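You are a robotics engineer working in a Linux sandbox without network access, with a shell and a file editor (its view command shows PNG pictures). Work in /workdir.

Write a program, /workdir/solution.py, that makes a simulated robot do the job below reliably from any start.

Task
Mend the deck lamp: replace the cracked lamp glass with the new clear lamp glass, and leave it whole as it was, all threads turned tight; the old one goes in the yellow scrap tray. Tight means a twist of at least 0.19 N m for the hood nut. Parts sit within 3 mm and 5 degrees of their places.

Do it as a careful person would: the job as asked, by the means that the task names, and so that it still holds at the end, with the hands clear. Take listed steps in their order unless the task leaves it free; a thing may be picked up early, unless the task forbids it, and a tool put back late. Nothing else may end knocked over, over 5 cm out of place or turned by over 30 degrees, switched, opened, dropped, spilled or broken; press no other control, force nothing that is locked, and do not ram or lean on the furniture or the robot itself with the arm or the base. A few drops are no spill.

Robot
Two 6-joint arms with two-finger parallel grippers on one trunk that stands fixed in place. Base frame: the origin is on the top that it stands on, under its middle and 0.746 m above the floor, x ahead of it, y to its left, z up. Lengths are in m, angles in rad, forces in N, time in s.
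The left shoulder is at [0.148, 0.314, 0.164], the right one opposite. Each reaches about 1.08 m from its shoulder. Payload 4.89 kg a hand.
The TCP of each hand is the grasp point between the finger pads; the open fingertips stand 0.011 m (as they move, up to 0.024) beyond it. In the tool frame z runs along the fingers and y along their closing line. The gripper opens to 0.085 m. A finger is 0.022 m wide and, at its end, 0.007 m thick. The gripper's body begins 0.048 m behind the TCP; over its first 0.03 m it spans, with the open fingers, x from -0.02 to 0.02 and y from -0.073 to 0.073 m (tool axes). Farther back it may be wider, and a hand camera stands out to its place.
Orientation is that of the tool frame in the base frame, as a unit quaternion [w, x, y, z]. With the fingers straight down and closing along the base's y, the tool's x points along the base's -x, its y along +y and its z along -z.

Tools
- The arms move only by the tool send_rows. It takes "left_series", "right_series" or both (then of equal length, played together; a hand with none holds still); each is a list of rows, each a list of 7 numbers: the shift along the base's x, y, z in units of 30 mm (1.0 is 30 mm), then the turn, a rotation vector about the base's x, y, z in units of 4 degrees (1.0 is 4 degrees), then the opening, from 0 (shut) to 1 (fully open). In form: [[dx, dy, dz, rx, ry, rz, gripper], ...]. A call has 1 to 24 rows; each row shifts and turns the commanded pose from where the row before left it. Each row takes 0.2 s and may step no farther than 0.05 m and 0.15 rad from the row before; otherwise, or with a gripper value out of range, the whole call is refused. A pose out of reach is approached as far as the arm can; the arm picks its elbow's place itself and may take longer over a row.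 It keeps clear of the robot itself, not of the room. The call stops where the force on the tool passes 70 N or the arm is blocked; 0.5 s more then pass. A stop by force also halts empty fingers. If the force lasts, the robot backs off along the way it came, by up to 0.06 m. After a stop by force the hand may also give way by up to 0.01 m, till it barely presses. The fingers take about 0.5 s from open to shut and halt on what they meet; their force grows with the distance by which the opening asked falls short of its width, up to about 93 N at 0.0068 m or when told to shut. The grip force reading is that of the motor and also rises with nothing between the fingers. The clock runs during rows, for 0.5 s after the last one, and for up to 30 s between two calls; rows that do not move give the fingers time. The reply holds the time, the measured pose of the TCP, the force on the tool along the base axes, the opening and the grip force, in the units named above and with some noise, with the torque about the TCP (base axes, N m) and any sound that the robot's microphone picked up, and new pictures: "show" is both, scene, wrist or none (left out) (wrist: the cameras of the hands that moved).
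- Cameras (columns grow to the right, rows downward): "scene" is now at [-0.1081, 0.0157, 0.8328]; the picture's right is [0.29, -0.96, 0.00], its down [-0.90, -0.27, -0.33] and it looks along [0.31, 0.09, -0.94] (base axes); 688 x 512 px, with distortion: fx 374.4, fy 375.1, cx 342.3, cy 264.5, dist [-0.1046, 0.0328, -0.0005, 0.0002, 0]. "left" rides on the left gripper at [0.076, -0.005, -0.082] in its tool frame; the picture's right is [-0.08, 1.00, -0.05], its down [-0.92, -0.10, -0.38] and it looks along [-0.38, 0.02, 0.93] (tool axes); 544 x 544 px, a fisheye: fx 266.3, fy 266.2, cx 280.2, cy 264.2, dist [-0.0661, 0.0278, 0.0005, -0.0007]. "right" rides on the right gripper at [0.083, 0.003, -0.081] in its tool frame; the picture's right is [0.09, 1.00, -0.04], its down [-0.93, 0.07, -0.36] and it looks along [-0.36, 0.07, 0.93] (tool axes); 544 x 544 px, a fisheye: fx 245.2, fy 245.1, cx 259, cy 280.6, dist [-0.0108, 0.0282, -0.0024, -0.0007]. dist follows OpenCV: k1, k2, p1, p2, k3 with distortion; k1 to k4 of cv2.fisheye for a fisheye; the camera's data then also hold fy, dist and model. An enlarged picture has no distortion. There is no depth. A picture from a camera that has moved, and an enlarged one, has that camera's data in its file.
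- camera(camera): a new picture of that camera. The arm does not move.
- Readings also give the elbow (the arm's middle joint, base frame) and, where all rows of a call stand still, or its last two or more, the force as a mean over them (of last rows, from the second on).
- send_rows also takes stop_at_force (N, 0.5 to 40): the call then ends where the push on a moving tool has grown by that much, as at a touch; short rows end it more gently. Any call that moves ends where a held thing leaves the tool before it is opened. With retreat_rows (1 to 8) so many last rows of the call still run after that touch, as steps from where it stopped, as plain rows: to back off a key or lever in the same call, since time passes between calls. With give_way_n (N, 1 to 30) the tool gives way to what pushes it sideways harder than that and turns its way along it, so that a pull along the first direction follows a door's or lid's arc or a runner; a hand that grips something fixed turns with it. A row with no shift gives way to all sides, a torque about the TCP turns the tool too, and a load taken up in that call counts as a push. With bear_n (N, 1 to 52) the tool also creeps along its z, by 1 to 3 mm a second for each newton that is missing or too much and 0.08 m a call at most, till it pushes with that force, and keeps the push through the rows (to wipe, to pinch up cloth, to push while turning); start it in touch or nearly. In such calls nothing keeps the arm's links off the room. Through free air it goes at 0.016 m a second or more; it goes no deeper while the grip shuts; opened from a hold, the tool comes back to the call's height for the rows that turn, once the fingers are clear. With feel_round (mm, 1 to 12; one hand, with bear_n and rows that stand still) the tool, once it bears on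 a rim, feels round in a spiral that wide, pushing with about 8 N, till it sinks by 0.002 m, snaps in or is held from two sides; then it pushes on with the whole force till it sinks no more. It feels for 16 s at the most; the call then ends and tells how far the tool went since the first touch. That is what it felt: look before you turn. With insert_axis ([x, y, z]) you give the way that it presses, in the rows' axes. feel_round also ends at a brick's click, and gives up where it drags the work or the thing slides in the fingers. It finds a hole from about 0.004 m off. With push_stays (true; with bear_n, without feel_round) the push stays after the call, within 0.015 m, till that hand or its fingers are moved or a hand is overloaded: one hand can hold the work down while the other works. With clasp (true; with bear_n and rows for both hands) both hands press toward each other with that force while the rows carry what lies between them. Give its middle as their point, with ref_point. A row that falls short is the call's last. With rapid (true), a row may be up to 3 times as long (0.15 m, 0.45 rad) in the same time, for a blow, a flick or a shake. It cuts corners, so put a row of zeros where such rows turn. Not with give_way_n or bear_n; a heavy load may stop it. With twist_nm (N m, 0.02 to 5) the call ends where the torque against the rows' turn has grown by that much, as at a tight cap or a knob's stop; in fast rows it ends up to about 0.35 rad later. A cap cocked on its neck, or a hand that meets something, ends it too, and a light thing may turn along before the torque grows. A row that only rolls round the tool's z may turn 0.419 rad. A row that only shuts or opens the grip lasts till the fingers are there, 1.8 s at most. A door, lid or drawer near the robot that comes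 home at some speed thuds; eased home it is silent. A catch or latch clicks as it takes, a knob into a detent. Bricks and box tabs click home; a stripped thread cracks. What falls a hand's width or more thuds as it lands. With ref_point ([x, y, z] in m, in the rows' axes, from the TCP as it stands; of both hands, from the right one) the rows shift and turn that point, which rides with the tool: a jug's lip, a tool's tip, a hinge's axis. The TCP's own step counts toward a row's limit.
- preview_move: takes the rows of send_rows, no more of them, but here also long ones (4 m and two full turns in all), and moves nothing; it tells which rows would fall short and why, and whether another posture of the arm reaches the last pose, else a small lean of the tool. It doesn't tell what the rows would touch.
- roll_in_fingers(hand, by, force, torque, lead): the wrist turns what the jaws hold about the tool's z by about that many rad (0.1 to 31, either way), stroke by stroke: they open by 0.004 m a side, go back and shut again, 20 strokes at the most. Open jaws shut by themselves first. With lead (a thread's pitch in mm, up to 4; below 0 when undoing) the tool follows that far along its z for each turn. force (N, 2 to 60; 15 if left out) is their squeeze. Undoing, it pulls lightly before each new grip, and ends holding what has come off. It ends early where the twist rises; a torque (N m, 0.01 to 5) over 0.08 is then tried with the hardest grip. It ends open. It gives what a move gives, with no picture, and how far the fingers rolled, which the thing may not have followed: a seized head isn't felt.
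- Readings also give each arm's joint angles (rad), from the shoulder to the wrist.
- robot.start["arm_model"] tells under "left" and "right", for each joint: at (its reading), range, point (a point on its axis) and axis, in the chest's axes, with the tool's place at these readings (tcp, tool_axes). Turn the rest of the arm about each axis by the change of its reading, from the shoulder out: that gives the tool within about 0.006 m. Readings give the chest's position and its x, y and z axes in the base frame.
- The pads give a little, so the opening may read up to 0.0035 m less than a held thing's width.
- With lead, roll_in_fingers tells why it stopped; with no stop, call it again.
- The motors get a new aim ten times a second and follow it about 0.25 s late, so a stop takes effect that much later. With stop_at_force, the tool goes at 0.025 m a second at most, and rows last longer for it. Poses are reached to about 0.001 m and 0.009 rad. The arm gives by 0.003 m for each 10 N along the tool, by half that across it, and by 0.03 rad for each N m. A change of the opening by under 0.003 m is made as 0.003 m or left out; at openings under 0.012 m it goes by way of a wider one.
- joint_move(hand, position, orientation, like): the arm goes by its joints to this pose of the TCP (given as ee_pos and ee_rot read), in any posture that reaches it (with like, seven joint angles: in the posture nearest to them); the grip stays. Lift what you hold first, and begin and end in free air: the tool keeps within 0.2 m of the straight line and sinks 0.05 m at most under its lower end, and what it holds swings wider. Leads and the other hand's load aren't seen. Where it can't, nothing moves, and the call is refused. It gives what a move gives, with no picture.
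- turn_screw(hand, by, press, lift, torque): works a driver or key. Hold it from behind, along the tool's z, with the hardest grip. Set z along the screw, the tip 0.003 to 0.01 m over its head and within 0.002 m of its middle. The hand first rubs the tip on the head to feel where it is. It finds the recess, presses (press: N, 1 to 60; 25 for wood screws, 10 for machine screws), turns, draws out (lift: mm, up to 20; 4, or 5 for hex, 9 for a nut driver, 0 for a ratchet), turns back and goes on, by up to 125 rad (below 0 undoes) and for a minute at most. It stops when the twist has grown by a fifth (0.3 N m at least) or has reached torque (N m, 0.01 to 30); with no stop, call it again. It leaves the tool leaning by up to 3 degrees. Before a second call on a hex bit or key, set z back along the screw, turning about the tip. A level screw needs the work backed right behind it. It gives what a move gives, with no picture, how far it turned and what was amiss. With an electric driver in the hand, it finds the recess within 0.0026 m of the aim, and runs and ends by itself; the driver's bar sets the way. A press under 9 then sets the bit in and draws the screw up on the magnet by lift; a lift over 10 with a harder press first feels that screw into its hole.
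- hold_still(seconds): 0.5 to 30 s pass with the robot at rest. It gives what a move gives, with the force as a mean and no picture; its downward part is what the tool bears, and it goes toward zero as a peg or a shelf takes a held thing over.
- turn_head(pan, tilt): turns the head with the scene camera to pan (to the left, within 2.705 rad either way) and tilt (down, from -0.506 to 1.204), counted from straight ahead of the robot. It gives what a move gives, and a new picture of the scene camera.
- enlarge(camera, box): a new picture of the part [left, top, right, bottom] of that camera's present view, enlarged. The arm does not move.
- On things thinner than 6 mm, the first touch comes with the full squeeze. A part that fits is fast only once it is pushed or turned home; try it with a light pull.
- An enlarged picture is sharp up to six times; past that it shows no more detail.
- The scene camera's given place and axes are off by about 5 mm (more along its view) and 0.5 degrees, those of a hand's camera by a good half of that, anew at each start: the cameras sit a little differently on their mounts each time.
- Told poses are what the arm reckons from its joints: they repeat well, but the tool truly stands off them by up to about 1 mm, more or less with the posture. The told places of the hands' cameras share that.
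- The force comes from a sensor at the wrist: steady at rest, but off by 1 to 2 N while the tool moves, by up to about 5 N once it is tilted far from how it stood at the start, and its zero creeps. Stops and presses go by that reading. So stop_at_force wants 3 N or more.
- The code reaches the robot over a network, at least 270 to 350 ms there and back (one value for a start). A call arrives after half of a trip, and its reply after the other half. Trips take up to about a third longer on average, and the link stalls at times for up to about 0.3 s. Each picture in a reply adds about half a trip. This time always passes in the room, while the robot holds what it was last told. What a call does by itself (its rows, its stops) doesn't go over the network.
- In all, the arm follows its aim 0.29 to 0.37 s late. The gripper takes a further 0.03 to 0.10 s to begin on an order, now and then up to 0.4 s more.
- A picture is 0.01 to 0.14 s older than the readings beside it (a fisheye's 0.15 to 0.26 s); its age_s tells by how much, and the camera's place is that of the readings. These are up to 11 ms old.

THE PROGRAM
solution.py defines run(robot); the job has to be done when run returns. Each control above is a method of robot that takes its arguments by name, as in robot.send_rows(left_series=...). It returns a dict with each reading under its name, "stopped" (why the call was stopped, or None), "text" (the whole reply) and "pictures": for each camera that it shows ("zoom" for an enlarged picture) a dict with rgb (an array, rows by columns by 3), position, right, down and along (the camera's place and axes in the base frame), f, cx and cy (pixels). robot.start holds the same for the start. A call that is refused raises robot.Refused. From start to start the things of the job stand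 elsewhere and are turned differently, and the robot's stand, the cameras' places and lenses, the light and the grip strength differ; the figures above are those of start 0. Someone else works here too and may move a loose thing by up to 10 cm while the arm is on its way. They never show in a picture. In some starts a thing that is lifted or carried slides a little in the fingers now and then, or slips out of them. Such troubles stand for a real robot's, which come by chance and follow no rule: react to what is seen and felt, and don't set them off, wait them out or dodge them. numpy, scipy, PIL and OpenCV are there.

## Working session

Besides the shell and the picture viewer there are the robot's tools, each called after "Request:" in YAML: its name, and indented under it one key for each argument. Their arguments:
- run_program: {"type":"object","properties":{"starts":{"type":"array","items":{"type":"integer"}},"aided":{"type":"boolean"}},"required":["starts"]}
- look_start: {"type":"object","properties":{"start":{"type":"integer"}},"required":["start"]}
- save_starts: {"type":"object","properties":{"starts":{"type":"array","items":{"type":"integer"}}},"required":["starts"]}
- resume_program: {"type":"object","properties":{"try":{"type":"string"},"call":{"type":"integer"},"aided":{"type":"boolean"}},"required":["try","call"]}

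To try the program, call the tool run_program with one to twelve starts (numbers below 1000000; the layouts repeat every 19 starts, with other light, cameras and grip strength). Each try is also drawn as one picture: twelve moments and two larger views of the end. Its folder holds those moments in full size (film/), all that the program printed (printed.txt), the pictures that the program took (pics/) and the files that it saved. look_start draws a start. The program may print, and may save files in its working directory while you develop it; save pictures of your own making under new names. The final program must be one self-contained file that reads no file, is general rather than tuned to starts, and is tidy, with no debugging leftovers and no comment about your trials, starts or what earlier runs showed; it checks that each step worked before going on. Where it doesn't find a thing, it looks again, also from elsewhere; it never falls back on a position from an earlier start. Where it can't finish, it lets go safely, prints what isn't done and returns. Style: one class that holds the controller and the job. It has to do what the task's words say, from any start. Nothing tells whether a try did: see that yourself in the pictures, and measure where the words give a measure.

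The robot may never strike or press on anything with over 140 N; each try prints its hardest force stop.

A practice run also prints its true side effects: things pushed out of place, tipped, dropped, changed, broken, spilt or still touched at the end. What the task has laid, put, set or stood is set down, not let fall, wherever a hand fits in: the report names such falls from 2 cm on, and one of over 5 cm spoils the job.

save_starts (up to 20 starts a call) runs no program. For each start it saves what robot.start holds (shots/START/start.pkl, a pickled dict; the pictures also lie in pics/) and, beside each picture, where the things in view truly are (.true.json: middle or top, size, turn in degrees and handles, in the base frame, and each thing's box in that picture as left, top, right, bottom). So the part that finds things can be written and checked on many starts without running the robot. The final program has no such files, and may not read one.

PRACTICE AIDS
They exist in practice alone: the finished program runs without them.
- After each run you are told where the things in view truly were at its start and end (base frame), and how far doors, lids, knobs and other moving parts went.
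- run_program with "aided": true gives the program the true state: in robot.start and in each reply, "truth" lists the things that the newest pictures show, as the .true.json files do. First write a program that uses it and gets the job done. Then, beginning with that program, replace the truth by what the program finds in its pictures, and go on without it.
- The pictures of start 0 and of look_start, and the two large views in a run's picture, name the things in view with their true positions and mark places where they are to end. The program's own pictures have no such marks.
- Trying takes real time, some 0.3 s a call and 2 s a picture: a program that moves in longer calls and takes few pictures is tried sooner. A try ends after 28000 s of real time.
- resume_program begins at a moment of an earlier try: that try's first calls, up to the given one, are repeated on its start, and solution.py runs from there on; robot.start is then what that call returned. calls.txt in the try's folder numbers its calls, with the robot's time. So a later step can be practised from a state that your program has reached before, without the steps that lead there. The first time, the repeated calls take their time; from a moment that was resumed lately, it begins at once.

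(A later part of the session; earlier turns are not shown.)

```bash
cd /workdir/runs; for s in 0 19 7 8 12 14 16 17; do echo == $s; grep -E 'PROBE|>>|NOROUTE|NONE|swing_left' 027_start$s/log.txt | cut -c1-165 | sed 's/out of reach, approached as far as the arm can//' | awk '{k=$0; gsub(/[0-9]/,"",k); if(k!=p) print; p=k}'; done; sed -n '/=== 4/,/=== 99/p' 027_start7/log.txt | cut -c1-150
```

```text
== 0
9 [17] survey_lamp.swing_left l p[93.5 584.5 691.7] y131.7  F[-0.4  0.2 -0.2] T0.0 w85.0 g0 
45 [88] make_way.swing_left l p[142.3 218.0 691.5] y-30.7  F[ 0.3  0.2 -0.2] T0.0 w85.0 g0 
46 [92] make_way.swing_left l p[-185.7 346.9 691.4] y-132.0  F[ 0.1  0.  -0.2] T0.01 w85.0 g0 
PROBE left nut 48 True own [136.1] 42 other [22.7] 41 mast [46.0] 33
   >> right hand : row 6 (row 6: the arm would meet the other arm; short by 0.0 m and 0.122 rad)
PROBE left nut 144 False own [114.6] 42 other [25.0] 35 mast [46.5] 33
PROBE right nut 84 True own [108.3] 41 other [48.7] 45 mast [24.0] 41
PROBE tray [176.0 -116.0] 0.072 True own [82.9] 33 other [261.6] 49 mast [86.1] 47
PROBE glass True own [97.1] 41 other [8.8] 33 mast [51.6] 15
== 19
44 [88] make_way.swing_left l p[-53.7 176.0 692.1] y-85.1  F[-0.2  0.2  0.3] T0.01 w85.2 g0 
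45 [90] make_way.swing_left l p[-186.7 345.2 691.7] y-131.8  F[-1.  -0.2  0.3] T0.01 w85.2 g0 
PROBE left nut 48 True own [137.1] 46 other [20.4] 41 mast [39.5] 33
PROBE right nut 90 True own [104.3] 41 other [45.4] 45 mast [17.1] 33
PROBE tray [168.0 -116.0] 0.071 True own [80.3] 33 other [264.6] 45 mast [82.0] 47
PROBE glass True own [89.4] 41 other [16.4] 46 mast [53.8] 15
== 7
9 [17] survey_lamp.swing_left l p[93.6 583.0 692.5] y131.7  F[0.2 0.3 0.4] T0.02 w85.3 g0 
33 [61] make_way.swing_left l p[141.6 216.2 692.2] y-30.7  F[0.  0.2 0. ] T0.0 w85.3 g0 
34 [65] make_way.swing_left l p[-186.7 345.1 692.3] y-132.1  F[ 0.5 -0.1  0.3] T0.0 w85.3 g0 
   >> the left forearm leant on something, up to 23 N
   >> hardest press of base, trunk or arm so far: 64 N
   >> the left forearm leant on something, up to 81 N
   >> hardest press of base, trunk or arm so far: 81 N
   >> stops so far: 1
   >> hardest press of base, trunk or arm so far: 81 N
   >> stops so far: 1
   >> the left forearm leant on something, up to 63 N
   >> hardest press of base, trunk or arm so far: 81 N
   >> stops so far: 1
   >> the left forearm leant on something, up to 77 N
   >> hardest press of base, trunk or arm so far: 81 N
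   >> stops so far: 2
   >> hardest press of base, trunk or arm so far: 81 N
   >> stops so far: 2
   >> hardest press of base, trunk or arm so far: 81 N
   >> stops so far: 2
   >> hardest press of base, trunk or arm so far: 81 N
   >> stops so far: 2
   >> hardest press of base, trunk or arm so far: 81 N
   >> stops so far: 2
   >> hardest press of base, trunk or arm so far: 81 N
   >> stops so far: 2
   >> hardest press of base, trunk or arm so far: 81 N
   >> stops so far: 2
   >> hardest press of base, trunk or arm so far: 81 N
   >> stops so far: 2
   >> hardest press of base, trunk or arm so far: 81 N
   >> stops so far: 2
   >> hardest press of base, trunk or arm so far: 81 N
   >> stops so far: 2
   >> hardest press of base, trunk or arm so far: 81 N
   >> stops so far: 2
PROBE left nut 38 True own [133.4] 42 other [27.2] 53 mast [73.2] 41
   >> hardest press of base, trunk or arm so far: 81 N
   >> stops so far: 2
PROBE left nut 134 True own [89.1] 41 other [34.8] 53 mast [79.8] 53
   >> hardest press of base, trunk or arm so far: 81 N
   >> stops so far: 2
PROBE right nut 38 True own [130.2] 42 other [79.8] 47 mast [48.0] 53
   >> hardest press of base, trunk or arm so far: 81 N
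   >> stops so far: 2
PROBE right nut 134 True own [92.0] 41 other [97.9] 54 mast [50.4] 53
   >> hardest press of base, trunk or arm so far: 81 N
   >> stops so far: 2
   >> hardest press of base, trunk or arm so far: 81 N
   >> stops so far: 2
   >> hardest press of base, trunk or arm so far: 81 N
   >> stops so far: 2
   >> hardest press of base, trunk or arm so far: 81 N
   >> stops so far: 2
   >> hardest press of base, trunk or arm so far: 81 N
   >> stops so far: 2
== 8
9 [19] survey_lamp.swing_left l p[-186.1 345.6 692.2] y-131.6  F[-0.1  0.1 -0.2] T-0.02 w85.2 g0 
33 [60] make_way.swing_left l p[-186.3 345.2 692.0] y-131.6  F[ 0.   0.3 -0.2] T-0.02 w85.2 g0 
PROBE left nut 37 True own [133.7] 42 other [34.0] 53 mast [77.3] 41
PROBE right nut 37 True own [130.2] 42 other [91.0] 47 mast [55.6] 53
PROBE tray [112.0 -204.0] 0.045 True own [18.8] 33 other [216.4] 43 mast [131.7] 43
   >> right hand : row 21 (row 21: the arm would meet the other arm; short by 0.013 m and 0.035 rad)
PROBE glass False own [88.0] 41 other [22.8] 49 mast [115.4] 15
== 12
8   FIND GLASS s NONE 0.17 [94.0 328.2 75.4] a[1.6 0.0 0.0] s0.876 d[0.5 -0.1 0.0] err[-13.0 31.2 4.4] y-59 t0
10   FIND GLASS s NONE 0.18 [110.6 361.5 75.4] a[1.6 0.0 0.0] s0.876 d[0.6 0.0 0.0] err[3.6 64.5 4.4] y-59 t0
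11 [21] survey_lamp.swing_left l p[-185.7 345.4 692.0] y-131.7  F[ 0.4  0.  -0.8] T0.0 w85.3 g0 
35 [63] make_way.swing_left l p[-185.8 345.1 692.0] y-131.7  F[ 0.  -0.4 -0.9] T0.01 w85.3 g0 
PROBE left nut 43 True own [132.8] 42 other [23.8] 41 mast [126.9] 15
PROBE right nut 43 True own [130.2] 42 other [44.6] 45 mast [72.2] 41
PROBE tray [96.0 -148.0] 0.077 True own [45.1] 33 other [170.4] 43 mast [78.5] 43
PROBE glass True own [102.6] 41 other [3.8] 33 mast [52.3] 15
== 14
9 [19] survey_lamp.swing_left l p[93.5 583.8 692.5] y131.7  F[ 0.5 -0.1 -0.2] T0.01 w85.2 g0 
33 [67] make_way.swing_left l p[142.6 216.6 692.3] y-30.3  F[-0.2  0.   0.2] T0.0 w85.2 g0 
34 [71] make_way.swing_left l p[-185.2 345.5 692.6] y-131.5  F[-0.5 -0.8  0.3] T0.0 w85.2 g0 
PROBE left nut 42 True own [133.9] 42 other [27.6] 41 mast [128.7] 33
PROBE right nut 42 True own [130.9] 42 other [46.9] 45 mast [70.2] 41
PROBE tray [164.0 -32.0] 0.066 True own [90.4] 41 other [107.1] 45 mast [22.5] 47
   >> right hand : row 14 (row 14: the arm would meet the other arm; short by 0.026 m and 0.0 rad)
PROBE glass False own [103.2] 41 other [2.5] 33 mast [68.5] 15
== 16
9 [20] survey_lamp.swing_left l p[-185.7 345.7 692.2] y-131.6  F[-0.4 -0.1 -0.1] T0.02 w85.1 g0 
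33 [64] make_way.swing_left l p[-185.7 345.4 692.2] y-131.5  F[-0.2 -0.6 -0.4] T0.01 w85.1 g0 
PROBE left nut 42 True own [137.0] 46 other [29.8] 41 mast [94.7] 33
PROBE right nut 42 True own [134.5] 42 other [51.0] 45 mast [25.0] 41
PROBE tray [188.0 -100.0] 0.067 True own [87.6] 41 other [236.4] 47 mast [81.9] 47
PROBE glass True own [98.1] 41 other [34.4] 45 mast [39.9] 15
== 17
7   FIND GLASS s NONE 0.17 [186.4 146.3 85.0] a[-3.9 0.0 0.0] s0.988 d[31.4 -129.0 0.0] err[30.4 25.3 -43.0] y-94 t0
8   FIND GLASS s NONE 0.17 [171.6 424.7 85.0] a[-3.9 0.0 0.0] s0.988 d[-83.4 49.3 0.0] err[-39.4 106.7 6.0] y-94 t0
9 [22] survey_lamp.swing_left l p[-178.5 315.2 692.2] y-125.3  F[-0.2 -0.4  0. ] T-0.01 w85.2 g0 
10 [23] survey_lamp.swing_left l p[-186.9 346.0 692.3] y-131.8  F[-0.1 -0.6 -0.4] T0.0 w85.2 g0 
34 [62] make_way.swing_left l p[-187.0 345.2 692.3] y-131.8  F[ 0.  -0.3 -0.5] T-0.01 w85.2 g0 
PROBE left nut 38 True own [134.9] 42 other [42.3] 47 mast [138.3] 41
PROBE right nut 38 True own [132.1] 42 other [91.1] 49 mast [78.7] 41
PROBE tray [144.0 -168.0] 0.075 True own [42.9] 33 other [218.7] 43 mast [118.9] 43
PROBE glass True own [97.2] 41 other [54.2] 45 mast [55.6] 15
=== 4 hold the lamp
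38 [70] hold_lamp.open l p[-186.6 344.8 692.3] y-132.0  F[0.5 0.3 0.2] T0.02 w0.0 g56 
39 [77] hold_lamp.travel l p[22.2 119.5 120.7] y-85.9  F[-0.2  0.7 -0.6] T-0.05 w0.0 g56 
40 [80] hold_lamp.travel l p[84.1 70.7 69.7] y-93.4  F[-1.9  0.4  0.3] T0.04 w0.0 g56 
41 [82] hold_lamp.shift l p[84.1 70.6 69.5] y-93.5  F[-1.8  0.3  0.1] T0.03 w0.0 g56 
42 [84] hold_lamp.shift l p[83.9 70.4 57.8] y-93.5  F[-1.7  0.9 -0.5] T0.01 w0.0 g56 stopped in row 10 (left hand): the force on the tool changed by a
   >> the left forearm leant on something, up to 23 N
43 [86] hold_lamp.press.shift l p[83.8 70.4 56.9] y-93.7  F[-2.4 -2.  14.6] T0.02 w0.0 g56 
   >> the left forearm leant on something, up to 64 N
   >> hardest press of base, trunk or arm so far: 64 N
44 [88] hold_lamp.press.shift l p[81.2 71.9 69.7] y-93.9  F[-0.9  0.3 -1. ] T0.0 w0.0 g56 stopped in row 2 (left hand): the arm was blocked (forearm o
   >> the left forearm leant on something, up to 81 N
   >> hardest press of base, trunk or arm so far: 81 N
   >> stops so far: 1
45 [90] hold_lamp.press.shift l p[81.2 72.0 63.1] y-93.9  F[-1.4 -0.  -0.5] T0.1 w0.0 g56 
   >> hardest press of base, trunk or arm so far: 81 N
   >> stops so far: 1
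46 [92] hold_lamp.press.shift l p[81.1 71.6 58.1] y-93.9  F[-1.1  0.6 -0.8] T-0.01 w0.0 g56 
   >> the left forearm leant on something, up to 63 N
   >> hardest press of base, trunk or arm so far: 81 N
   >> stops so far: 1
47 [94] hold_lamp.press.shift l p[78.8 72.3 70.1] y-93.9  F[-1.3  0.2 -0.7] T0.03 w0.0 g56 stopped in row 2 (left hand): the arm was blocked (forearm 
   >> the left forearm leant on something, up to 77 N
   >> hardest press of base, trunk or arm so far: 81 N
   >> stops so far: 2
48 [96] hold_lamp.press.shift l p[78.8 72.4 64.1] y-93.9  F[-1.5  1.2 -0.4] T-0.05 w0.0 g56 
   >> hardest press of base, trunk or arm so far: 81 N
   >> stops so far: 2
49 [98] hold_lamp.let_lamp_go.shift l p[78.3 72.6 85.8] y-93.9  F[-1.   0.2 -0.9] T0.02 w0.0 g57 
   >> hardest press of base, trunk or arm so far: 81 N
   >> stops so far: 2
50 [99] hold_lamp.open l p[78.3 72.4 86.0] y-93.9  F[-1.   0.3 -1. ] T0.0 w0.0 g56 
   >> hardest press of base, trunk or arm so far: 81 N
   >> stops so far: 2
51 [100] hold_lamp.travel l p[83.0 70.0 69.7] y-91.0  F[-1.2  0.7 -0.2] T0.0 w0.0 g57 
   >> hardest press of base, trunk or arm so far: 81 N
   >> stops so far: 2
52 [102] hold_lamp.shift l p[82.9 70.1 69.8] y-91.0  F[-1.2  0.7  0.1] T0.01 w0.0 g56 
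   >> hardest press of base, trunk or arm so far: 81 N
   >> stops so far: 2
53 [104] hold_lamp.shift l p[83.0 70.1 57.4] y-91.0  F[-1.2  0.3  0.3] T-0.03 w0.0 g56 stopped in row 10 (left hand): the force on the tool changed by
   >> hardest press of base, trunk or arm so far: 81 N
   >> stops so far: 2
54 [106] hold_lamp.press.shift l p[82.8 70.3 56.9] y-91.3  F[-1.6  0.1 17.5] T-0.04 w0.0 g56 
   >> hardest press of base, trunk or arm so far: 81 N
   >> stops so far: 2
55 [108] hold_lamp.press.shift l p[82.7 70.4 57.1] y-91.4  F[-4.2  1.  22. ] T-0.05 w0.0 g56 
   >> hardest press of base, trunk or arm so far: 81 N
   >> stops so far: 2
=== 99 post
```

```bash
cd /workdir/dev; ls; wc -l src/*; cat src/00_head.py src/01_shapes.py src/02_parts.py src/05_init.py
```

```text
base.py
dbg.py
devlayer.py
e1.py
e2.py
e3.py
e4.py
e5.py
e6.py
e7.py
ed.py
fit_self.py
fm.py
geo.py
h1.py
h2.py
kin.py
last.sh
lg.py
m1.py
m2.py
m3.py
m4.py
m5.py
m6.py
m7.py
mk.py
mont.py
off.py
ol.py
ov.py
probe2.pkl
self.npz
src
t.py
t_hold.py
t_hold2.py
t_route.py
vt.py
x1.py
x2.py
x3.py
x4.py
x5.py
x6.py
x_base.py
   53 src/00_head.py
  131 src/01_shapes.py
   33 src/02_parts.py
   67 src/05_init.py
  230 src/10_arm.py
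  193 src/20_eye.py
  369 src/30_hand.py
  185 src/40_job.py
 1261 total
"""Mends the deck lamp: nuts and hood off, cracked glass to the tray, clear glass in, hood and nuts on."""
from contextlib import suppress
from functools import partial

import cv2
import numpy as np
from scipy import ndimage
from scipy.optimize import least_squares
from scipy.sparse.csgraph import dijkstra
from scipy.spatial.distance import cdist
from scipy.spatial.transform import Rotation

TIGHT = .34          # N m on a nut, well above the 0.19 that is asked for
HOLD_FORCE = 22.0    # N with which the left hand presses the lamp on the table
UP = np.array([0.0, 0.0, 1.0])
DEG = np.pi / 180
SIDE = {"left": -1.0, "right": 1.0}
AXES = ("right", "down", "along")
REST = {"left": np.array([-2.3, .12, .77, 0, np.pi / 2, 0]), "right": np.array([0, .2, .62, 0, np.pi / 2, 0])}
CELL = .004
GRID = np.stack(np.meshgrid(np.arange(-.2, .8, CELL), np.arange(-.8, .8, CELL), 0, indexing="ij"), -1)[:, :, 0]
MAST = np.vstack([np.c_[np.linspace([-.015, 0, .1], [-.155, 0, .8], 28), np.full(28, .027)],
                  np.c_[np.linspace([-.12, 0, .085], [.04, 0, .085], 6), np.full(6, .038)],
                  [[-.13, 0, .87, .09]]])


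def unit(v):
    return v / np.linalg.norm(v, axis=-1, keepdims=True)


def dot(a, b):
    return (a * b).sum(-1)


def level(angle):
    """The level unit vector at this angle from the base's x."""
    return np.stack([np.cos(angle), np.sin(angle), np.zeros_like(angle)], -1)


def spin(vector):
    return Rotation.from_rotvec(vector).as_matrix()


def down(yaw, lean=0.0):
    """Tool axes with the fingers down, turned by yaw and leaning about the closing line."""
    return spin(yaw * UP) @ np.diag([-1.0, 1.0, -1.0]) @ spin([0, lean, 0])


def tips(width):
    """How far the fingertips stand beyond the TCP at this opening."""
    return np.sqrt(.0575 ** 2 - (width / 2 - .0055) ** 2) - .033


def circle(r, z, count=40):
    """Outline points of a level circle, in mm: x, y, z, radius, angle, share of the near side, slope, facing."""
    return [(0, 0, z, r, a, 0, 0, 1) for a in np.linspace(0, 2 * np.pi, count, endpoint=False)]


def front(r, z, count=16, far=0):
    """The half of a level circle that is turned to the camera, or away from it."""
    return [(0, 0, z, r, np.pi * far, share, 0, 1) for share in np.linspace(-.9, .9, count)]


def flanks(r, low, high, count=6):
    """The two sides of an upright cylinder, as the camera sees them."""
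    return [(0, 0, z, r, 0, side, np.pi / 2, 1) for z in np.linspace(low, high, count) for side in (-1, 1)]


def edge(a, b, count=8):
    dx, dy, dz = np.subtract(b, a)
    direction = (np.arctan2(dy, dx) - np.pi / 2, 0, np.arctan2(dz, np.hypot(dx, dy)))
    return [(*point, 0, *direction, 0) for point in np.linspace(a, b, count)]


def moved(shape, x=0.0, y=0.0, z=0.0):
    return [(q[0] + x, q[1] + y, q[2] + z, *q[3:]) for q in shape]


def project(picture, points):
    c = (points - picture["position"]) @ np.array([picture["right"], picture["down"], picture["along"]]).T
    off = np.hypot(c[..., 0], c[..., 1]) + 1e-9
    k = picture.get("dist", np.zeros(5))
    if picture.get("model") == "fisheye":
        t = np.arctan2(off, c[..., 2])
    else:
        t, k = np.minimum(off / np.maximum(c[..., 2], 1e-3), 20), [k[0], k[1], k[4], 0]
    gain = t * np.polyval([*k[::-1], 1], t * t) / off
    return np.stack([picture["f"] * c[..., 0] * gain + picture["cx"],
                     picture.get("fy", picture["f"]) * c[..., 1] * gain + picture["cy"]], -1)


def sample(image, pixels):
    return cv2.remap(image, pixels.astype(np.float32), None, cv2.INTER_LINEAR)


def edges(picture):
    """Thin edges, each as the cosine and sine of twice its direction."""
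    if "edges" not in picture:
        smooth = cv2.GaussianBlur(picture["rgb"].astype(np.float32), (0, 0), .7 if "model" in picture else 1.4)
        dx, dy = cv2.Scharr(smooth, -1, 1, 0), cv2.Scharr(smooth, -1, 0, 1)
        tensor = ((dx + 1j * dy) ** 2).sum(-1)
        slope = np.sqrt(tensor)
        noise = max(np.median(np.abs(slope)), 12.0)
        thin = cv2.Canny(slope.real.astype(np.int16), slope.imag.astype(np.int16), 2 * noise, 3.5 * noise, L2gradient=True)
        field = (thin > 0) * tensor / (np.abs(tensor) + (3 * noise) ** 2)
        picture["edges"] = np.dstack([field.real, field.imag]).astype(np.float32)
    return picture["edges"]


def frame(pose):
    """The axes of a pose (x, y, z, yaw, tilt about x, tilt about y, size)."""
    return Rotation.from_euler("ZXY", pose[..., 3:6]).as_matrix()


def outline(shape, poses, eye):
    """Points and tangents of a shape at these poses, seen from an eye."""
    x, y, z, r, angle, share, slope, facing = np.array(shape).T
    axes = frame(poses)
    size = poses[:, 6:] / 1000
    seen = np.einsum("ni,nij->nj", eye - poses[:, :3], axes) / size
    dx, dy = seen[:, :1] - x, seen[:, 1:2] - y
    angle = angle + facing * np.arctan2(dy, dx) + share * np.arccos(np.minimum(r / np.hypot(dx, dy), .7))
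    cos, sin = np.cos(angle), np.sin(angle)
    points = np.stack([x + r * cos, y + r * sin, z + 0 * cos], -1) * size[..., None]
    tangents = np.stack([-sin * np.cos(slope), cos * np.cos(slope), np.sin(slope) + 0 * cos], -1)
    return poses[:, None, :3] + points @ axes.transpose(0, 2, 1), tangents @ axes.transpose(0, 2, 1)


def support(picture, shape, poses, blur):
    """For each pose, the share of the shape's outline that lies on edges of the picture."""
    field, shares = cv2.GaussianBlur(edges(picture), (0, 0), blur) * (2.4 * blur), []
    for some in np.array_split(poses, len(poses) // 500 + 1):
        points, tangents = outline(shape, some, picture["position"])
        pixels = project(picture, points)
        u, v = np.moveaxis(unit(project(picture, points + 2e-4 * tangents) - pixels + 1e-9), -1, 0)
        cos, sin = np.moveaxis(sample(field, pixels), -1, 0)
        shares.append(np.clip(cos * (v * v - u * u) - 2 * sin * u * v, -.3, 1.1).mean(1))
    return np.concatenate(shares)


def match(picture, shape, guess, span, random, count=3000):
    """The pose within a span of the guess at which the shape fits the picture best, and how well it fits."""
    guess, span = np.asarray(guess, float), np.asarray(span, float)
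    pixels = project(picture, outline(shape, guess + np.eye(8, 7, -1) * 1e-3, picture["position"])[0])
    per_pixel = 1e-3 / (np.linalg.norm(pixels[1:] - pixels[0], axis=-1).mean(1) + 1e-6)
    blur = 1.5
    while np.prod(np.maximum(span / per_pixel / blur, 1)) > count:
        blur *= 1.1
    poses = np.vstack([guess, guess + random.uniform(-1, 1, (count, 7)) * span])
    while True:
        score = support(picture, shape, poses, max(blur, 1.3))
        poses = poses[np.argsort(-score)]
        if blur < .3:
            return poses[:5].mean(0), score.max()
        if blur > 1.3:
            cells = np.floor(poses[:, :4] / per_pixel[:4] / blur / 2)
            poses = poses[np.sort(np.unique(cells, axis=0, return_index=True)[1])[:50]]
        else:
            poses = poses[:16]
        steps = random.normal(size=(12 * len(poses), 7)) * np.minimum(.8 * blur * per_pixel, span / 2)
        poses = np.clip(np.vstack([poses, np.repeat(poses, 12, 0) + steps]), guess - span, guess + span)
        blur *= .78


def coloured(picture, z, hue, spread, saturation):
    """The cells of GRID, at a height, that show a colour once the picture is balanced on the green top."""
    points = GRID + z * UP
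    pixels = project(picture, points)
    pixels[unit(points - picture["position"]) @ picture["along"] < .55] = -9
    rgb = sample(cv2.GaussianBlur(picture["rgb"].astype(np.float32), (0, 0), .8), pixels)
    lit = rgb[(rgb.min(-1) > 35) & (np.linalg.norm(GRID - [.25, 0, 0], axis=-1) < .45)]
    greenness = lit[:, 1] / lit[:, [0, 2]].max(1)
    top = np.median(lit[greenness >= np.percentile(greenness, 70)], axis=0)
    h, s, v = np.moveaxis(cv2.cvtColor(rgb / top * np.float32([.4, .49, .38]), cv2.COLOR_RGB2HSV), -1, 0)
    return (np.abs((h - hue + 180) % 360 - 180) < spread) & (s > saturation) & (v > .1)


def blobs(mask):
    """The connected patches of a mask as points of GRID, the largest first."""
    labels = ndimage.label(mask)[0]
    sizes = np.bincount(labels.ravel())[1:]
    return [GRID[labels == i + 1] for i in np.argsort(-sizes)[:12]]


# Outlines and measures of the things in mm, at size 1. Nuts, posts and glasses count from their top,
# the hood from the top of its arms, the lamp and the leaflet from the table.
POST_Y, POST_Z, PITCH = 62.5, 157.0, .001
NUT = circle(13.2, 0) + front(14, -.85, 20) + front(14, -14.5) + circle(4.15, 0, 16) + front(3.63, -.52, 8, far=1)
POST = circle(2.16, 0, 20) + front(3.25, -1.8, 8, far=1) + flanks(3.25, -12, -3)
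COLLAR = circle(8, -21.2, 24) + front(8, -27, 8)
GLASS = circle(30.2, 0) + circle(26.9, 0) + flanks(30.2, -80, -10, 8) + front(30.2, -86)
HOOD = circle(42, 0, 36) + circle(11.8, 50.6, 20) + front(19.4, 43.3, 10)
NUTTED_HOOD = HOOD + moved(circle(13.6, 15, 24), y=POST_Y) + moved(circle(13.6, 15, 24), y=-POST_Y)
TANK = front(81, 5) + circle(81, 32) + moved(circle(9.45, 54.6, 16), x=57.5)
OPEN_LAMP = TANK + circle(35.5, 59.5) + circle(32.4, 59.5, 20)
LEAFLET = edge((-92, -200, 0), (-92, 200, 0), 30) + edge((48, -200, 253), (48, 200, 253), 20)
for end in (-1, 1):
    HOOD += moved(circle(4.35, 0, 10), y=POST_Y * end) + edge((-12, 75.4 * end, 0), (12, 75.4 * end, 0))
    HOOD += edge((13.8, 45 * end, 0), (13.8, 74 * end, 0)) + edge((-13.8, 45 * end, 0), (-13.8, 74 * end, 0))
    LEAFLET += edge((-92, 200 * end, 0), (48, 200 * end, 253), 25)
    OPEN_LAMP += moved((POST + COLLAR)[::2], y=POST_Y * end, z=POST_Z)
HOODED_LAMP = TANK + moved(HOOD, z=143)
WHOLE_LAMP = TANK + moved(NUTTED_HOOD, z=143)

# seat: height on the lamp; foot: height on the table; width and depth: where the fingertips take it;
# free: the lift that frees it from the lamp; pillars (y, radius, top) and balls (y, z, radius): its bulk.
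KINDS = {
    "nut": dict(shape=NUT, seat=158, foot=15, top=0, width=28, depth=-11.5, free=16,
                pillars=[(0, 15, 0)], balls=[(0, -7, 15)]),
    "hood": dict(shape=HOOD, seat=143, foot=14, top=51, width=39, depth=24, free=23,
                 pillars=[(0, 42, 11), (0, 20, 51), (-60, 20, 0), (60, 20, 0)],
                 balls=[(0, 22, 42), (-60, 6, 20), (60, 6, 20)]),
    "glass": dict(shape=GLASS, seat=136, foot=86, top=0, width=60.4, depth=-28, free=14,
                  pillars=[(0, 31, 0)], balls=[(0, -22, 34), (0, -43, 34), (0, -62, 34)])}
NUTS = ("right nut", "left nut")


class LampJob:
    def __init__(self, robot):
        self.robot, self.now = robot, robot.start
        self.random = np.random.default_rng(0)
        self.width = {hand: self.now[hand + "_gripper_width"] for hand in SIDE}
        self.squeeze = {hand: 0.0 for hand in SIDE}
        self.load = {hand: [] for hand in SIDE}
        self.aim = {hand: self.pose(hand) for hand in SIDE}
        self.first_pose = self.pose()
        self.lenses = dict(robot.start["pictures"])
        self.mount = {"scene": np.zeros(6), "right": np.zeros(6)}
        self.table, self.size = 0.0, 1.0
        self.leaflet = np.array([[-1, 0, 0, -2.0]])
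        self.walls = np.array([[-1, 0, 0, -2.0], [0, -1, 0, -.72], [0, 1, 0, -.72]])
        self.posts = None           # the tips of the lamp's right and left post
        self.tray = None            # the tray's outline
        self.bare = None            # the cells of GRID that show the table
        self.fitted = {*NUTS, "hood", "cracked glass"}
        self.loose = {}             # poses of the parts that are not on the lamp
        self.held = None            # the part in the right hand: name, place and axes in the tool frame
        self.unloaded = None        # the left hand's force reading from before it pressed on the lamp

    # ---------------------------------------------------------------- what is where

    def measure(self, name, key):
        return np.array(KINDS[name.split()[-1]][key]) * self.size / 1000

    def shape(self, name):
        return NUTTED_HOOD if name == "hood" and self.fitted >= set(NUTS) else KINDS[name.split()[-1]]["shape"]

    def lamp(self):
        dx, dy, _ = self.posts[1] - self.posts[0]
        return np.array([*self.posts.mean(0)[:2], self.table, np.arctan2(-dx, dy), 0, 0, self.size])

    def set_lamp(self, pose):
        self.posts = pose[:3] + np.array([(0, -POST_Y, POST_Z), (0, POST_Y, POST_Z)]) @ frame(pose).T * pose[6] / 1000

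    def seat(self, name):
        """The pose of a part when it is home on the lamp."""
        pose = self.lamp()
        pose[2] += self.measure(name, "seat")
        if name in NUTS:
            pose[:2] = self.posts[NUTS.index(name), :2]
        return pose

    def place(self, name):
        return self.seat(name) if name in self.fitted else self.loose[name]

    def pillars(self, name, pose):
        return [(*(pose[:3] + y * level(pose[3] + np.pi / 2))[:2], r, pose[2] + top)
                for y, r, top in self.measure(name, "pillars")]

    def things(self):
        """What stands on the table, as upright pillars (x, y, radius, top)."""
        things, s = {"mast": [(0, 0, .055, .03)]}, self.size
        if self.posts is not None:
            lamp = self.lamp()
            things["tank"] = [(*lamp[:2], .081 * s, self.table + .047 * s)]
            things["fittings"] = [(*(lamp[:3] + .0575 * s * level(lamp[3]))[:2], .01, self.table + .055 * s),
                                  (*lamp[:2], .018, self.table + .09 * s)]
            things["posts"] = [(x, y, .008, z) for x, y, z in self.posts]
            things.update({name: self.pillars(name, self.place(name)) for name in (*sorted(self.fitted), *self.loose)})
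        if self.tray is not None:
            centre, radius = cv2.minEnclosingCircle(self.tray)
            things["tray"] = [(*centre, radius, self.table + .033)]
        return things
```

```bash
cd /workdir/dev; cat src/10_arm.py
```

```text
    # ---------------------------------------------------------------- arm geometry

    @staticmethod
    def posture(hand, p, R):
        """Tool poses as (heading, wrist reach, wrist height, wrist pitch, wrist bend, roll)."""
        side, z = SIDE[hand], R[..., 2]
        w = p - .242 * z - [.06, -.42 * side, .164]
        with np.errstate(invalid="ignore"):
            heading = np.arctan2(w[..., 1], w[..., 0]) - side * np.arcsin(.134 / np.hypot(w[..., 0], w[..., 1]))
        u, n = level(heading), side * level(heading + np.pi / 2)
        pitch = np.arctan2(-dot(z, u), -z[..., 2])
        a = np.cos(pitch)[..., None] * u - np.sin(pitch)[..., None] * UP
        w = w - .1 * a
        roll = side * np.arctan2(dot(R[..., 0], np.cross(a, z)), -dot(R[..., 0], a))
        return np.stack([heading, dot(w, u), w[..., 2], pitch, np.arccos(np.clip(dot(z, n), -1, 1)), roll], -1)

    @staticmethod
    def links(hand, postures):
        """The tool's pose, whether the joints allow it, and the arm's links as rods."""
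        side = SIDE[hand]
        heading, reach, height, pitch, bend, roll = (postures[..., i, None] for i in range(6))
        u, n = level(heading[..., 0]), side * level(heading[..., 0] + np.pi / 2)
        with np.errstate(invalid="ignore"):
            fold = np.arccos((reach ** 2 + height ** 2 - .425 ** 2 - .392 ** 2) / (2 * .425 * .392))
        lean = np.arctan2(reach, height) - np.arctan2(.392 * np.sin(fold), .425 + .392 * np.cos(fold))
        shoulder = np.array([.06, -.42 * side, .164]) + 0 * u
        elbow = shoulder + .007 * n + .425 * (np.sin(lean) * u + np.cos(lean) * UP)
        wrist = shoulder + .007 * n + reach * u + height * UP
        a = np.cos(pitch) * u - np.sin(pitch) * UP
        flange = wrist + .127 * n + .1 * a
        z = np.cos(bend) * n - np.sin(bend) * (np.sin(pitch) * u + np.cos(pitch) * UP)
        x = np.sin(side * roll) * np.cross(a, z) - np.cos(roll) * a
        joints = np.concatenate([heading, lean, fold, lean + fold - pitch, bend, roll], -1)
        allowed = ((joints > [-2.9, -1.6, .3, -1.1, .4, -3.0]) & (joints < [2.9, 1.9, 2.76, 4.7, 2.72, 3.0])).all(-1)
        allowed &= np.hypot(reach, np.maximum(height + .08, 0))[..., 0] > .167
        rods = [(shoulder - .1 * UP, shoulder + .02 * UP, .065, 3), (shoulder + .05 * n, shoulder + .13 * n, .06, 3),
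                (shoulder + .13 * n, elbow + .13 * n, .087, 10), (elbow + .013 * n, elbow + .133 * n, .058, 3),
                (elbow, wrist, .043, 10), (wrist - .02 * n, wrist + .12 * n, .042, 4),
                (flange - .11 * a, flange - .04 * a, .042, 2), (flange - .02 * z, flange + .135 * z, .042, 5)]
        return flange + .242 * z, np.stack([x, np.cross(z, x), z], -1), allowed, rods

    def balls(self, hand, postures, width=None, load=None):
        """The arm, the hand and its load as balls: centres, radii and whether the joints allow it."""
        p, R, allowed, rods = self.links(hand, postures)
        half = (self.width[hand] if width is None else width) / 2
        end = tips(2 * half)
        tool = [(0, 0, -.07, .032), (.081, 0, -.104, .03), (.05, 0, -.12, .025), (-.045, 0, -.09, .02), (-.045, 0, -.12, .02)]
        for y, z, r in ((.05, -.072, .024), (half / 2 + .035, -.048, .021), (half + .015, -.026, .018),
                        (half + .003, end - .027, .013), (half + .001, end - .009, .012)):
            tool += [(0, y, z, r), (0, -y, z, r)]
        tool = np.array(tool + list(self.load[hand] if load is None else load))
        centres = [np.linspace(a, b, count, axis=-2) for a, b, _, count in rods]
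        centres.append(p[..., None, :] + np.einsum("...ij,kj->...ki", R, tool[:, :3]))
        radii = [np.full(count, r) for _, _, r, count in rods] + [tool[:, 3]]
        return np.concatenate(centres, -2), np.concatenate(radii), allowed

    def gaps(self, hand, postures, width=None, load=None, skip=(), other=None):
        """Distances [posture, ball, obstacle]; the obstacles end with the pillars of the known things."""
        centres, radii, allowed = self.balls(hand, postures, width, load)
        flat = centres.reshape(-1, 3)
        if other is None:
            mate = "left" if hand == "right" else "right"
            other = np.column_stack(self.balls(mate, self.stance(mate))[:2])
        own = np.ones(centres.shape[:2])
        for first, near in ((29, slice(0, 16)), (40, slice(0, 30))):
            apart = np.linalg.norm(centres[:, first:, None] - centres[:, None, near], axis=-1) - radii[near]
            own[:, first:] = apart.min(-1)
        pillars = np.array([q for name, group in self.things().items() if name not in skip for q in group])
        beside, above = cdist(flat[:, :2], pillars[:, :2]) - pillars[:, 2], flat[:, 2:] - pillars[:, 3]
        found = np.column_stack([
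            own.ravel(), (cdist(flat, other[:, :3]) - other[:, 3]).min(1), (cdist(flat, MAST[:, :3]) - MAST[:, 3]).min(1),
            (flat @ self.leaflet[:, :3].T - self.leaflet[:, 3]).max(1), flat @ self.walls[:, :3].T - self.walls[:, 3],
            flat[:, 2] - self.table,
            np.hypot(np.maximum(beside, 0), np.maximum(above, 0)) + np.minimum(np.maximum(beside, above), 0)])
        found = found.reshape(*centres.shape[:2], -1) - radii[:, None]
        found[:, :3] = 1
        found[~allowed] = -1
        return found

    def room(self, hand, poses, **options):
        """The least clearance at each of these tool poses, with the table left out."""
        postures = self.posture(hand, np.array([p for p, _ in poses]), np.array([R for _, R in poses]))
        found = self.gaps(hand, postures, **options)
        found[:, 51:, 4 + len(self.walls)] = 1
        return found.min((1, 2))

    def between(self, hand, a, b, step):
        """Postures from a to b, such that nothing on the arm moves much more than a step at a time."""
        centres = self.balls(hand, np.linspace(a, b, 6))[0]
        longest = 5 * np.nan_to_num(np.linalg.norm(np.diff(centres, axis=0), axis=-1)).max()
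        return np.linspace(a, b, int(longest / step) + 2)

    def route(self, hand, goal, margin=.018):
        """A short and low chain of postures to the goal that keeps clear of everything, or None."""
        ends = np.array([self.stance(hand), goal])
        at_ends = self.gaps(hand, ends)
        if at_ends[1].min() < -.02:
            return None
        need = np.minimum(at_ends.min(0), margin) - .003
        upright = np.abs(ends[:, 3:5] - [0, np.pi / 2]).max() < .4
        scatter = np.array([.25, .08, .08, 0, 0, .3] if upright else [.35, .08, .1, .4, .3, .4])
        nodes = np.vstack([ends + [0, 0, rise, 0, 0, 0] for rise in (0, .02, .04, .07, .1, .14, .19, .25)])
        for count in (40, 120, 240):
            extra = ends[0] + self.random.uniform(-.1, 1.1, (count, 1)) * (ends[1] - ends[0])
            extra += self.random.normal(size=(count, 6)) * scatter + [0, 0, .05, 0, 0, 0]
            nodes = np.vstack([nodes, extra])
            nodes = nodes[(self.gaps(hand, nodes) >= need).all((1, 2))]
            p = self.links(hand, nodes)[0]
            cost = cdist(p, p) + .08 * cdist(nodes[:, [0, 3, 4, 5]], nodes[:, [0, 3, 4, 5]]) + .04
            if self.load[hand]:
                cost *= 1 + 4 * (p[:, None, 2] + p[None, :, 2])
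            clear = set()
            for _ in range(400):
                before = dijkstra(cost, indices=1, return_predecessors=True)[1]
                if before[0] < 0:
                    break
                chain = [0]
                while chain[-1] != 1:
                    chain.append(before[chain[-1]])
                for i, j in zip(chain, chain[1:]):
                    if (i, j) not in clear and (self.gaps(hand, self.between(hand, nodes[i], nodes[j], .018)) < need).any():
                        cost[i, j] = cost[j, i] = 0
                        break
                    clear.add((i, j))
                else:
                    return nodes[chain]
        return None

    # ---------------------------------------------------------------- motion

    def call(self, name, **arguments):
        reply = getattr(self.robot, name)(**arguments)
        if "right_ee_pos" in reply:
            self.now = reply
        return reply

    def pose(self, hand="right"):
        w, x, y, z = self.now[hand + "_ee_rot"]
        return np.array(self.now[hand + "_ee_pos"]), Rotation.from_quat([x, y, z, w]).as_matrix()

    def stance(self, hand):
        return self.posture(hand, *self.pose(hand))

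    def force(self, hand="right"):
        return np.array(self.now.get(hand + "_mean force", self.now[hand + "_force"]))

    def row(self, hand="right", shift=(0, 0, 0), turn=(0, 0, 0), width=None):
        """One row, from a shift in m, a turn in rad and the opening in m that is to be kept from then on."""
        if width is not None:
            self.width[hand] = float(np.clip(width, 0, .085))
        asked = self.width[hand] - self.squeeze[hand]
        return [*(float(v) / .03 for v in shift), *(float(v) / DEG / 4 for v in turn), float(np.clip(asked / .085, 0, 1))]

    def send(self, hand, rows, **options):
        """Plays rows and keeps track of the commanded pose; returns why they were stopped, or None."""
        for i in range(0, len(rows), 24):
            stopped = self.call("send_rows", **{hand + "_series": rows[i:i + 24]}, show="none", **options)["stopped"]
            if stopped:
                self.aim[hand] = self.pose(hand)
                return stopped
            for row in np.array(rows[i:i + 24]):
                p, R = self.aim[hand]
                self.aim[hand] = p + .03 * row[:3], spin(4 * DEG * row[3:6]) @ R
        return None

    def anchor(self, hand):
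        """After a move in free air, the commanded pose lies within the arm's precision of the measured one."""
        (p, R), (here, axes) = self.aim[hand], self.pose(hand)
        turn = Rotation.from_matrix(axes.T @ R).as_rotvec()
        self.aim[hand] = here + axes @ np.clip((p - here) @ axes, -.0006, .0006), axes @ spin(np.clip(turn, -.006, .006))

    def shift(self, hand, by, turn=(0, 0, 0), step=.025, rest=0, **options):
        """A straight move by a shift and a turn."""
        by, turn = np.asarray(by, float), np.asarray(turn, float)
        count = int(max(np.linalg.norm(by) / step, np.linalg.norm(turn) / .12)) + 1
        return self.send(hand, [self.row(hand, by / count, turn / count)] * count + [self.row(hand)] * rest, **options)

    def line(self, hand, p, R=None, **options):
        """A straight move to a pose in free air."""
        here, axes = self.aim[hand]
        turn = np.zeros(3) if R is None else Rotation.from_matrix(R @ axes.T).as_rotvec()
        stopped = self.shift(hand, p - here, turn, **options)
        self.anchor(hand)
        return stopped

    def rows_along(self, hand, chain):
        rows = []
        for a, b in zip(chain, chain[1:]):
            postures = self.between(hand, a, b, .03 if self.load[hand] else .045)
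            postures = np.linspace(a, b, max(len(postures), int(np.abs(b - a)[[0, 3, 4, 5]].max() / .12) + 2))
            p, R = self.links(hand, postures)[:2]
            turns = Rotation.from_matrix(R[1:] @ R[:-1].transpose(0, 2, 1)).as_rotvec()
            for by, turn in zip(np.diff(p, axis=0), turns):
                parts = int(max(np.linalg.norm(by) / .049, np.linalg.norm(turn) / .148)) + 1
                rows += [self.row(hand, by / parts, turn / parts)] * parts
            rows.append(self.row(hand))
        return rows[:-1]

    def travel(self, hand, p, R, needed=True):
        """Goes to a pose by a clear route; returns whether it got there with what it held."""
        for _ in range(3):
            goal = self.posture(hand, p, R)
            chain = self.route(hand, goal)
            if chain is None:
                chain = self.route(hand, goal, .008)
            if chain is None:
                break
            chain[0] = self.posture(hand, *self.aim[hand])
            stopped = self.send(hand, self.rows_along(hand, chain))
            self.anchor(hand)
            if self.load[hand] and not self.holding():
                return False
            here, axes = self.pose(hand)
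            if not stopped and np.linalg.norm(here - p) < .004 and np.abs(axes - R).max() < .03:
                return True
        if needed:
            raise RuntimeError(f"there is no clear way for the {hand} arm")
        return False

    def rest(self, hand):
        """Takes an arm up and out of the scene camera's way; returns whether it still holds what it held."""
        return np.abs(self.stance(hand) - REST[hand]).max() < .03 or self.travel(hand, *self.links(hand, REST[hand])[:2])

    def open(self, width, hand="right"):
        self.squeeze[hand], self.load[hand] = 0.0, []
        self.send(hand, [self.row(hand, width=width)])

    def holding(self):
        return abs(self.now["right_gripper_width"] - self.width["right"]) < .006 and self.now["right_grasp_force"] > 5
```

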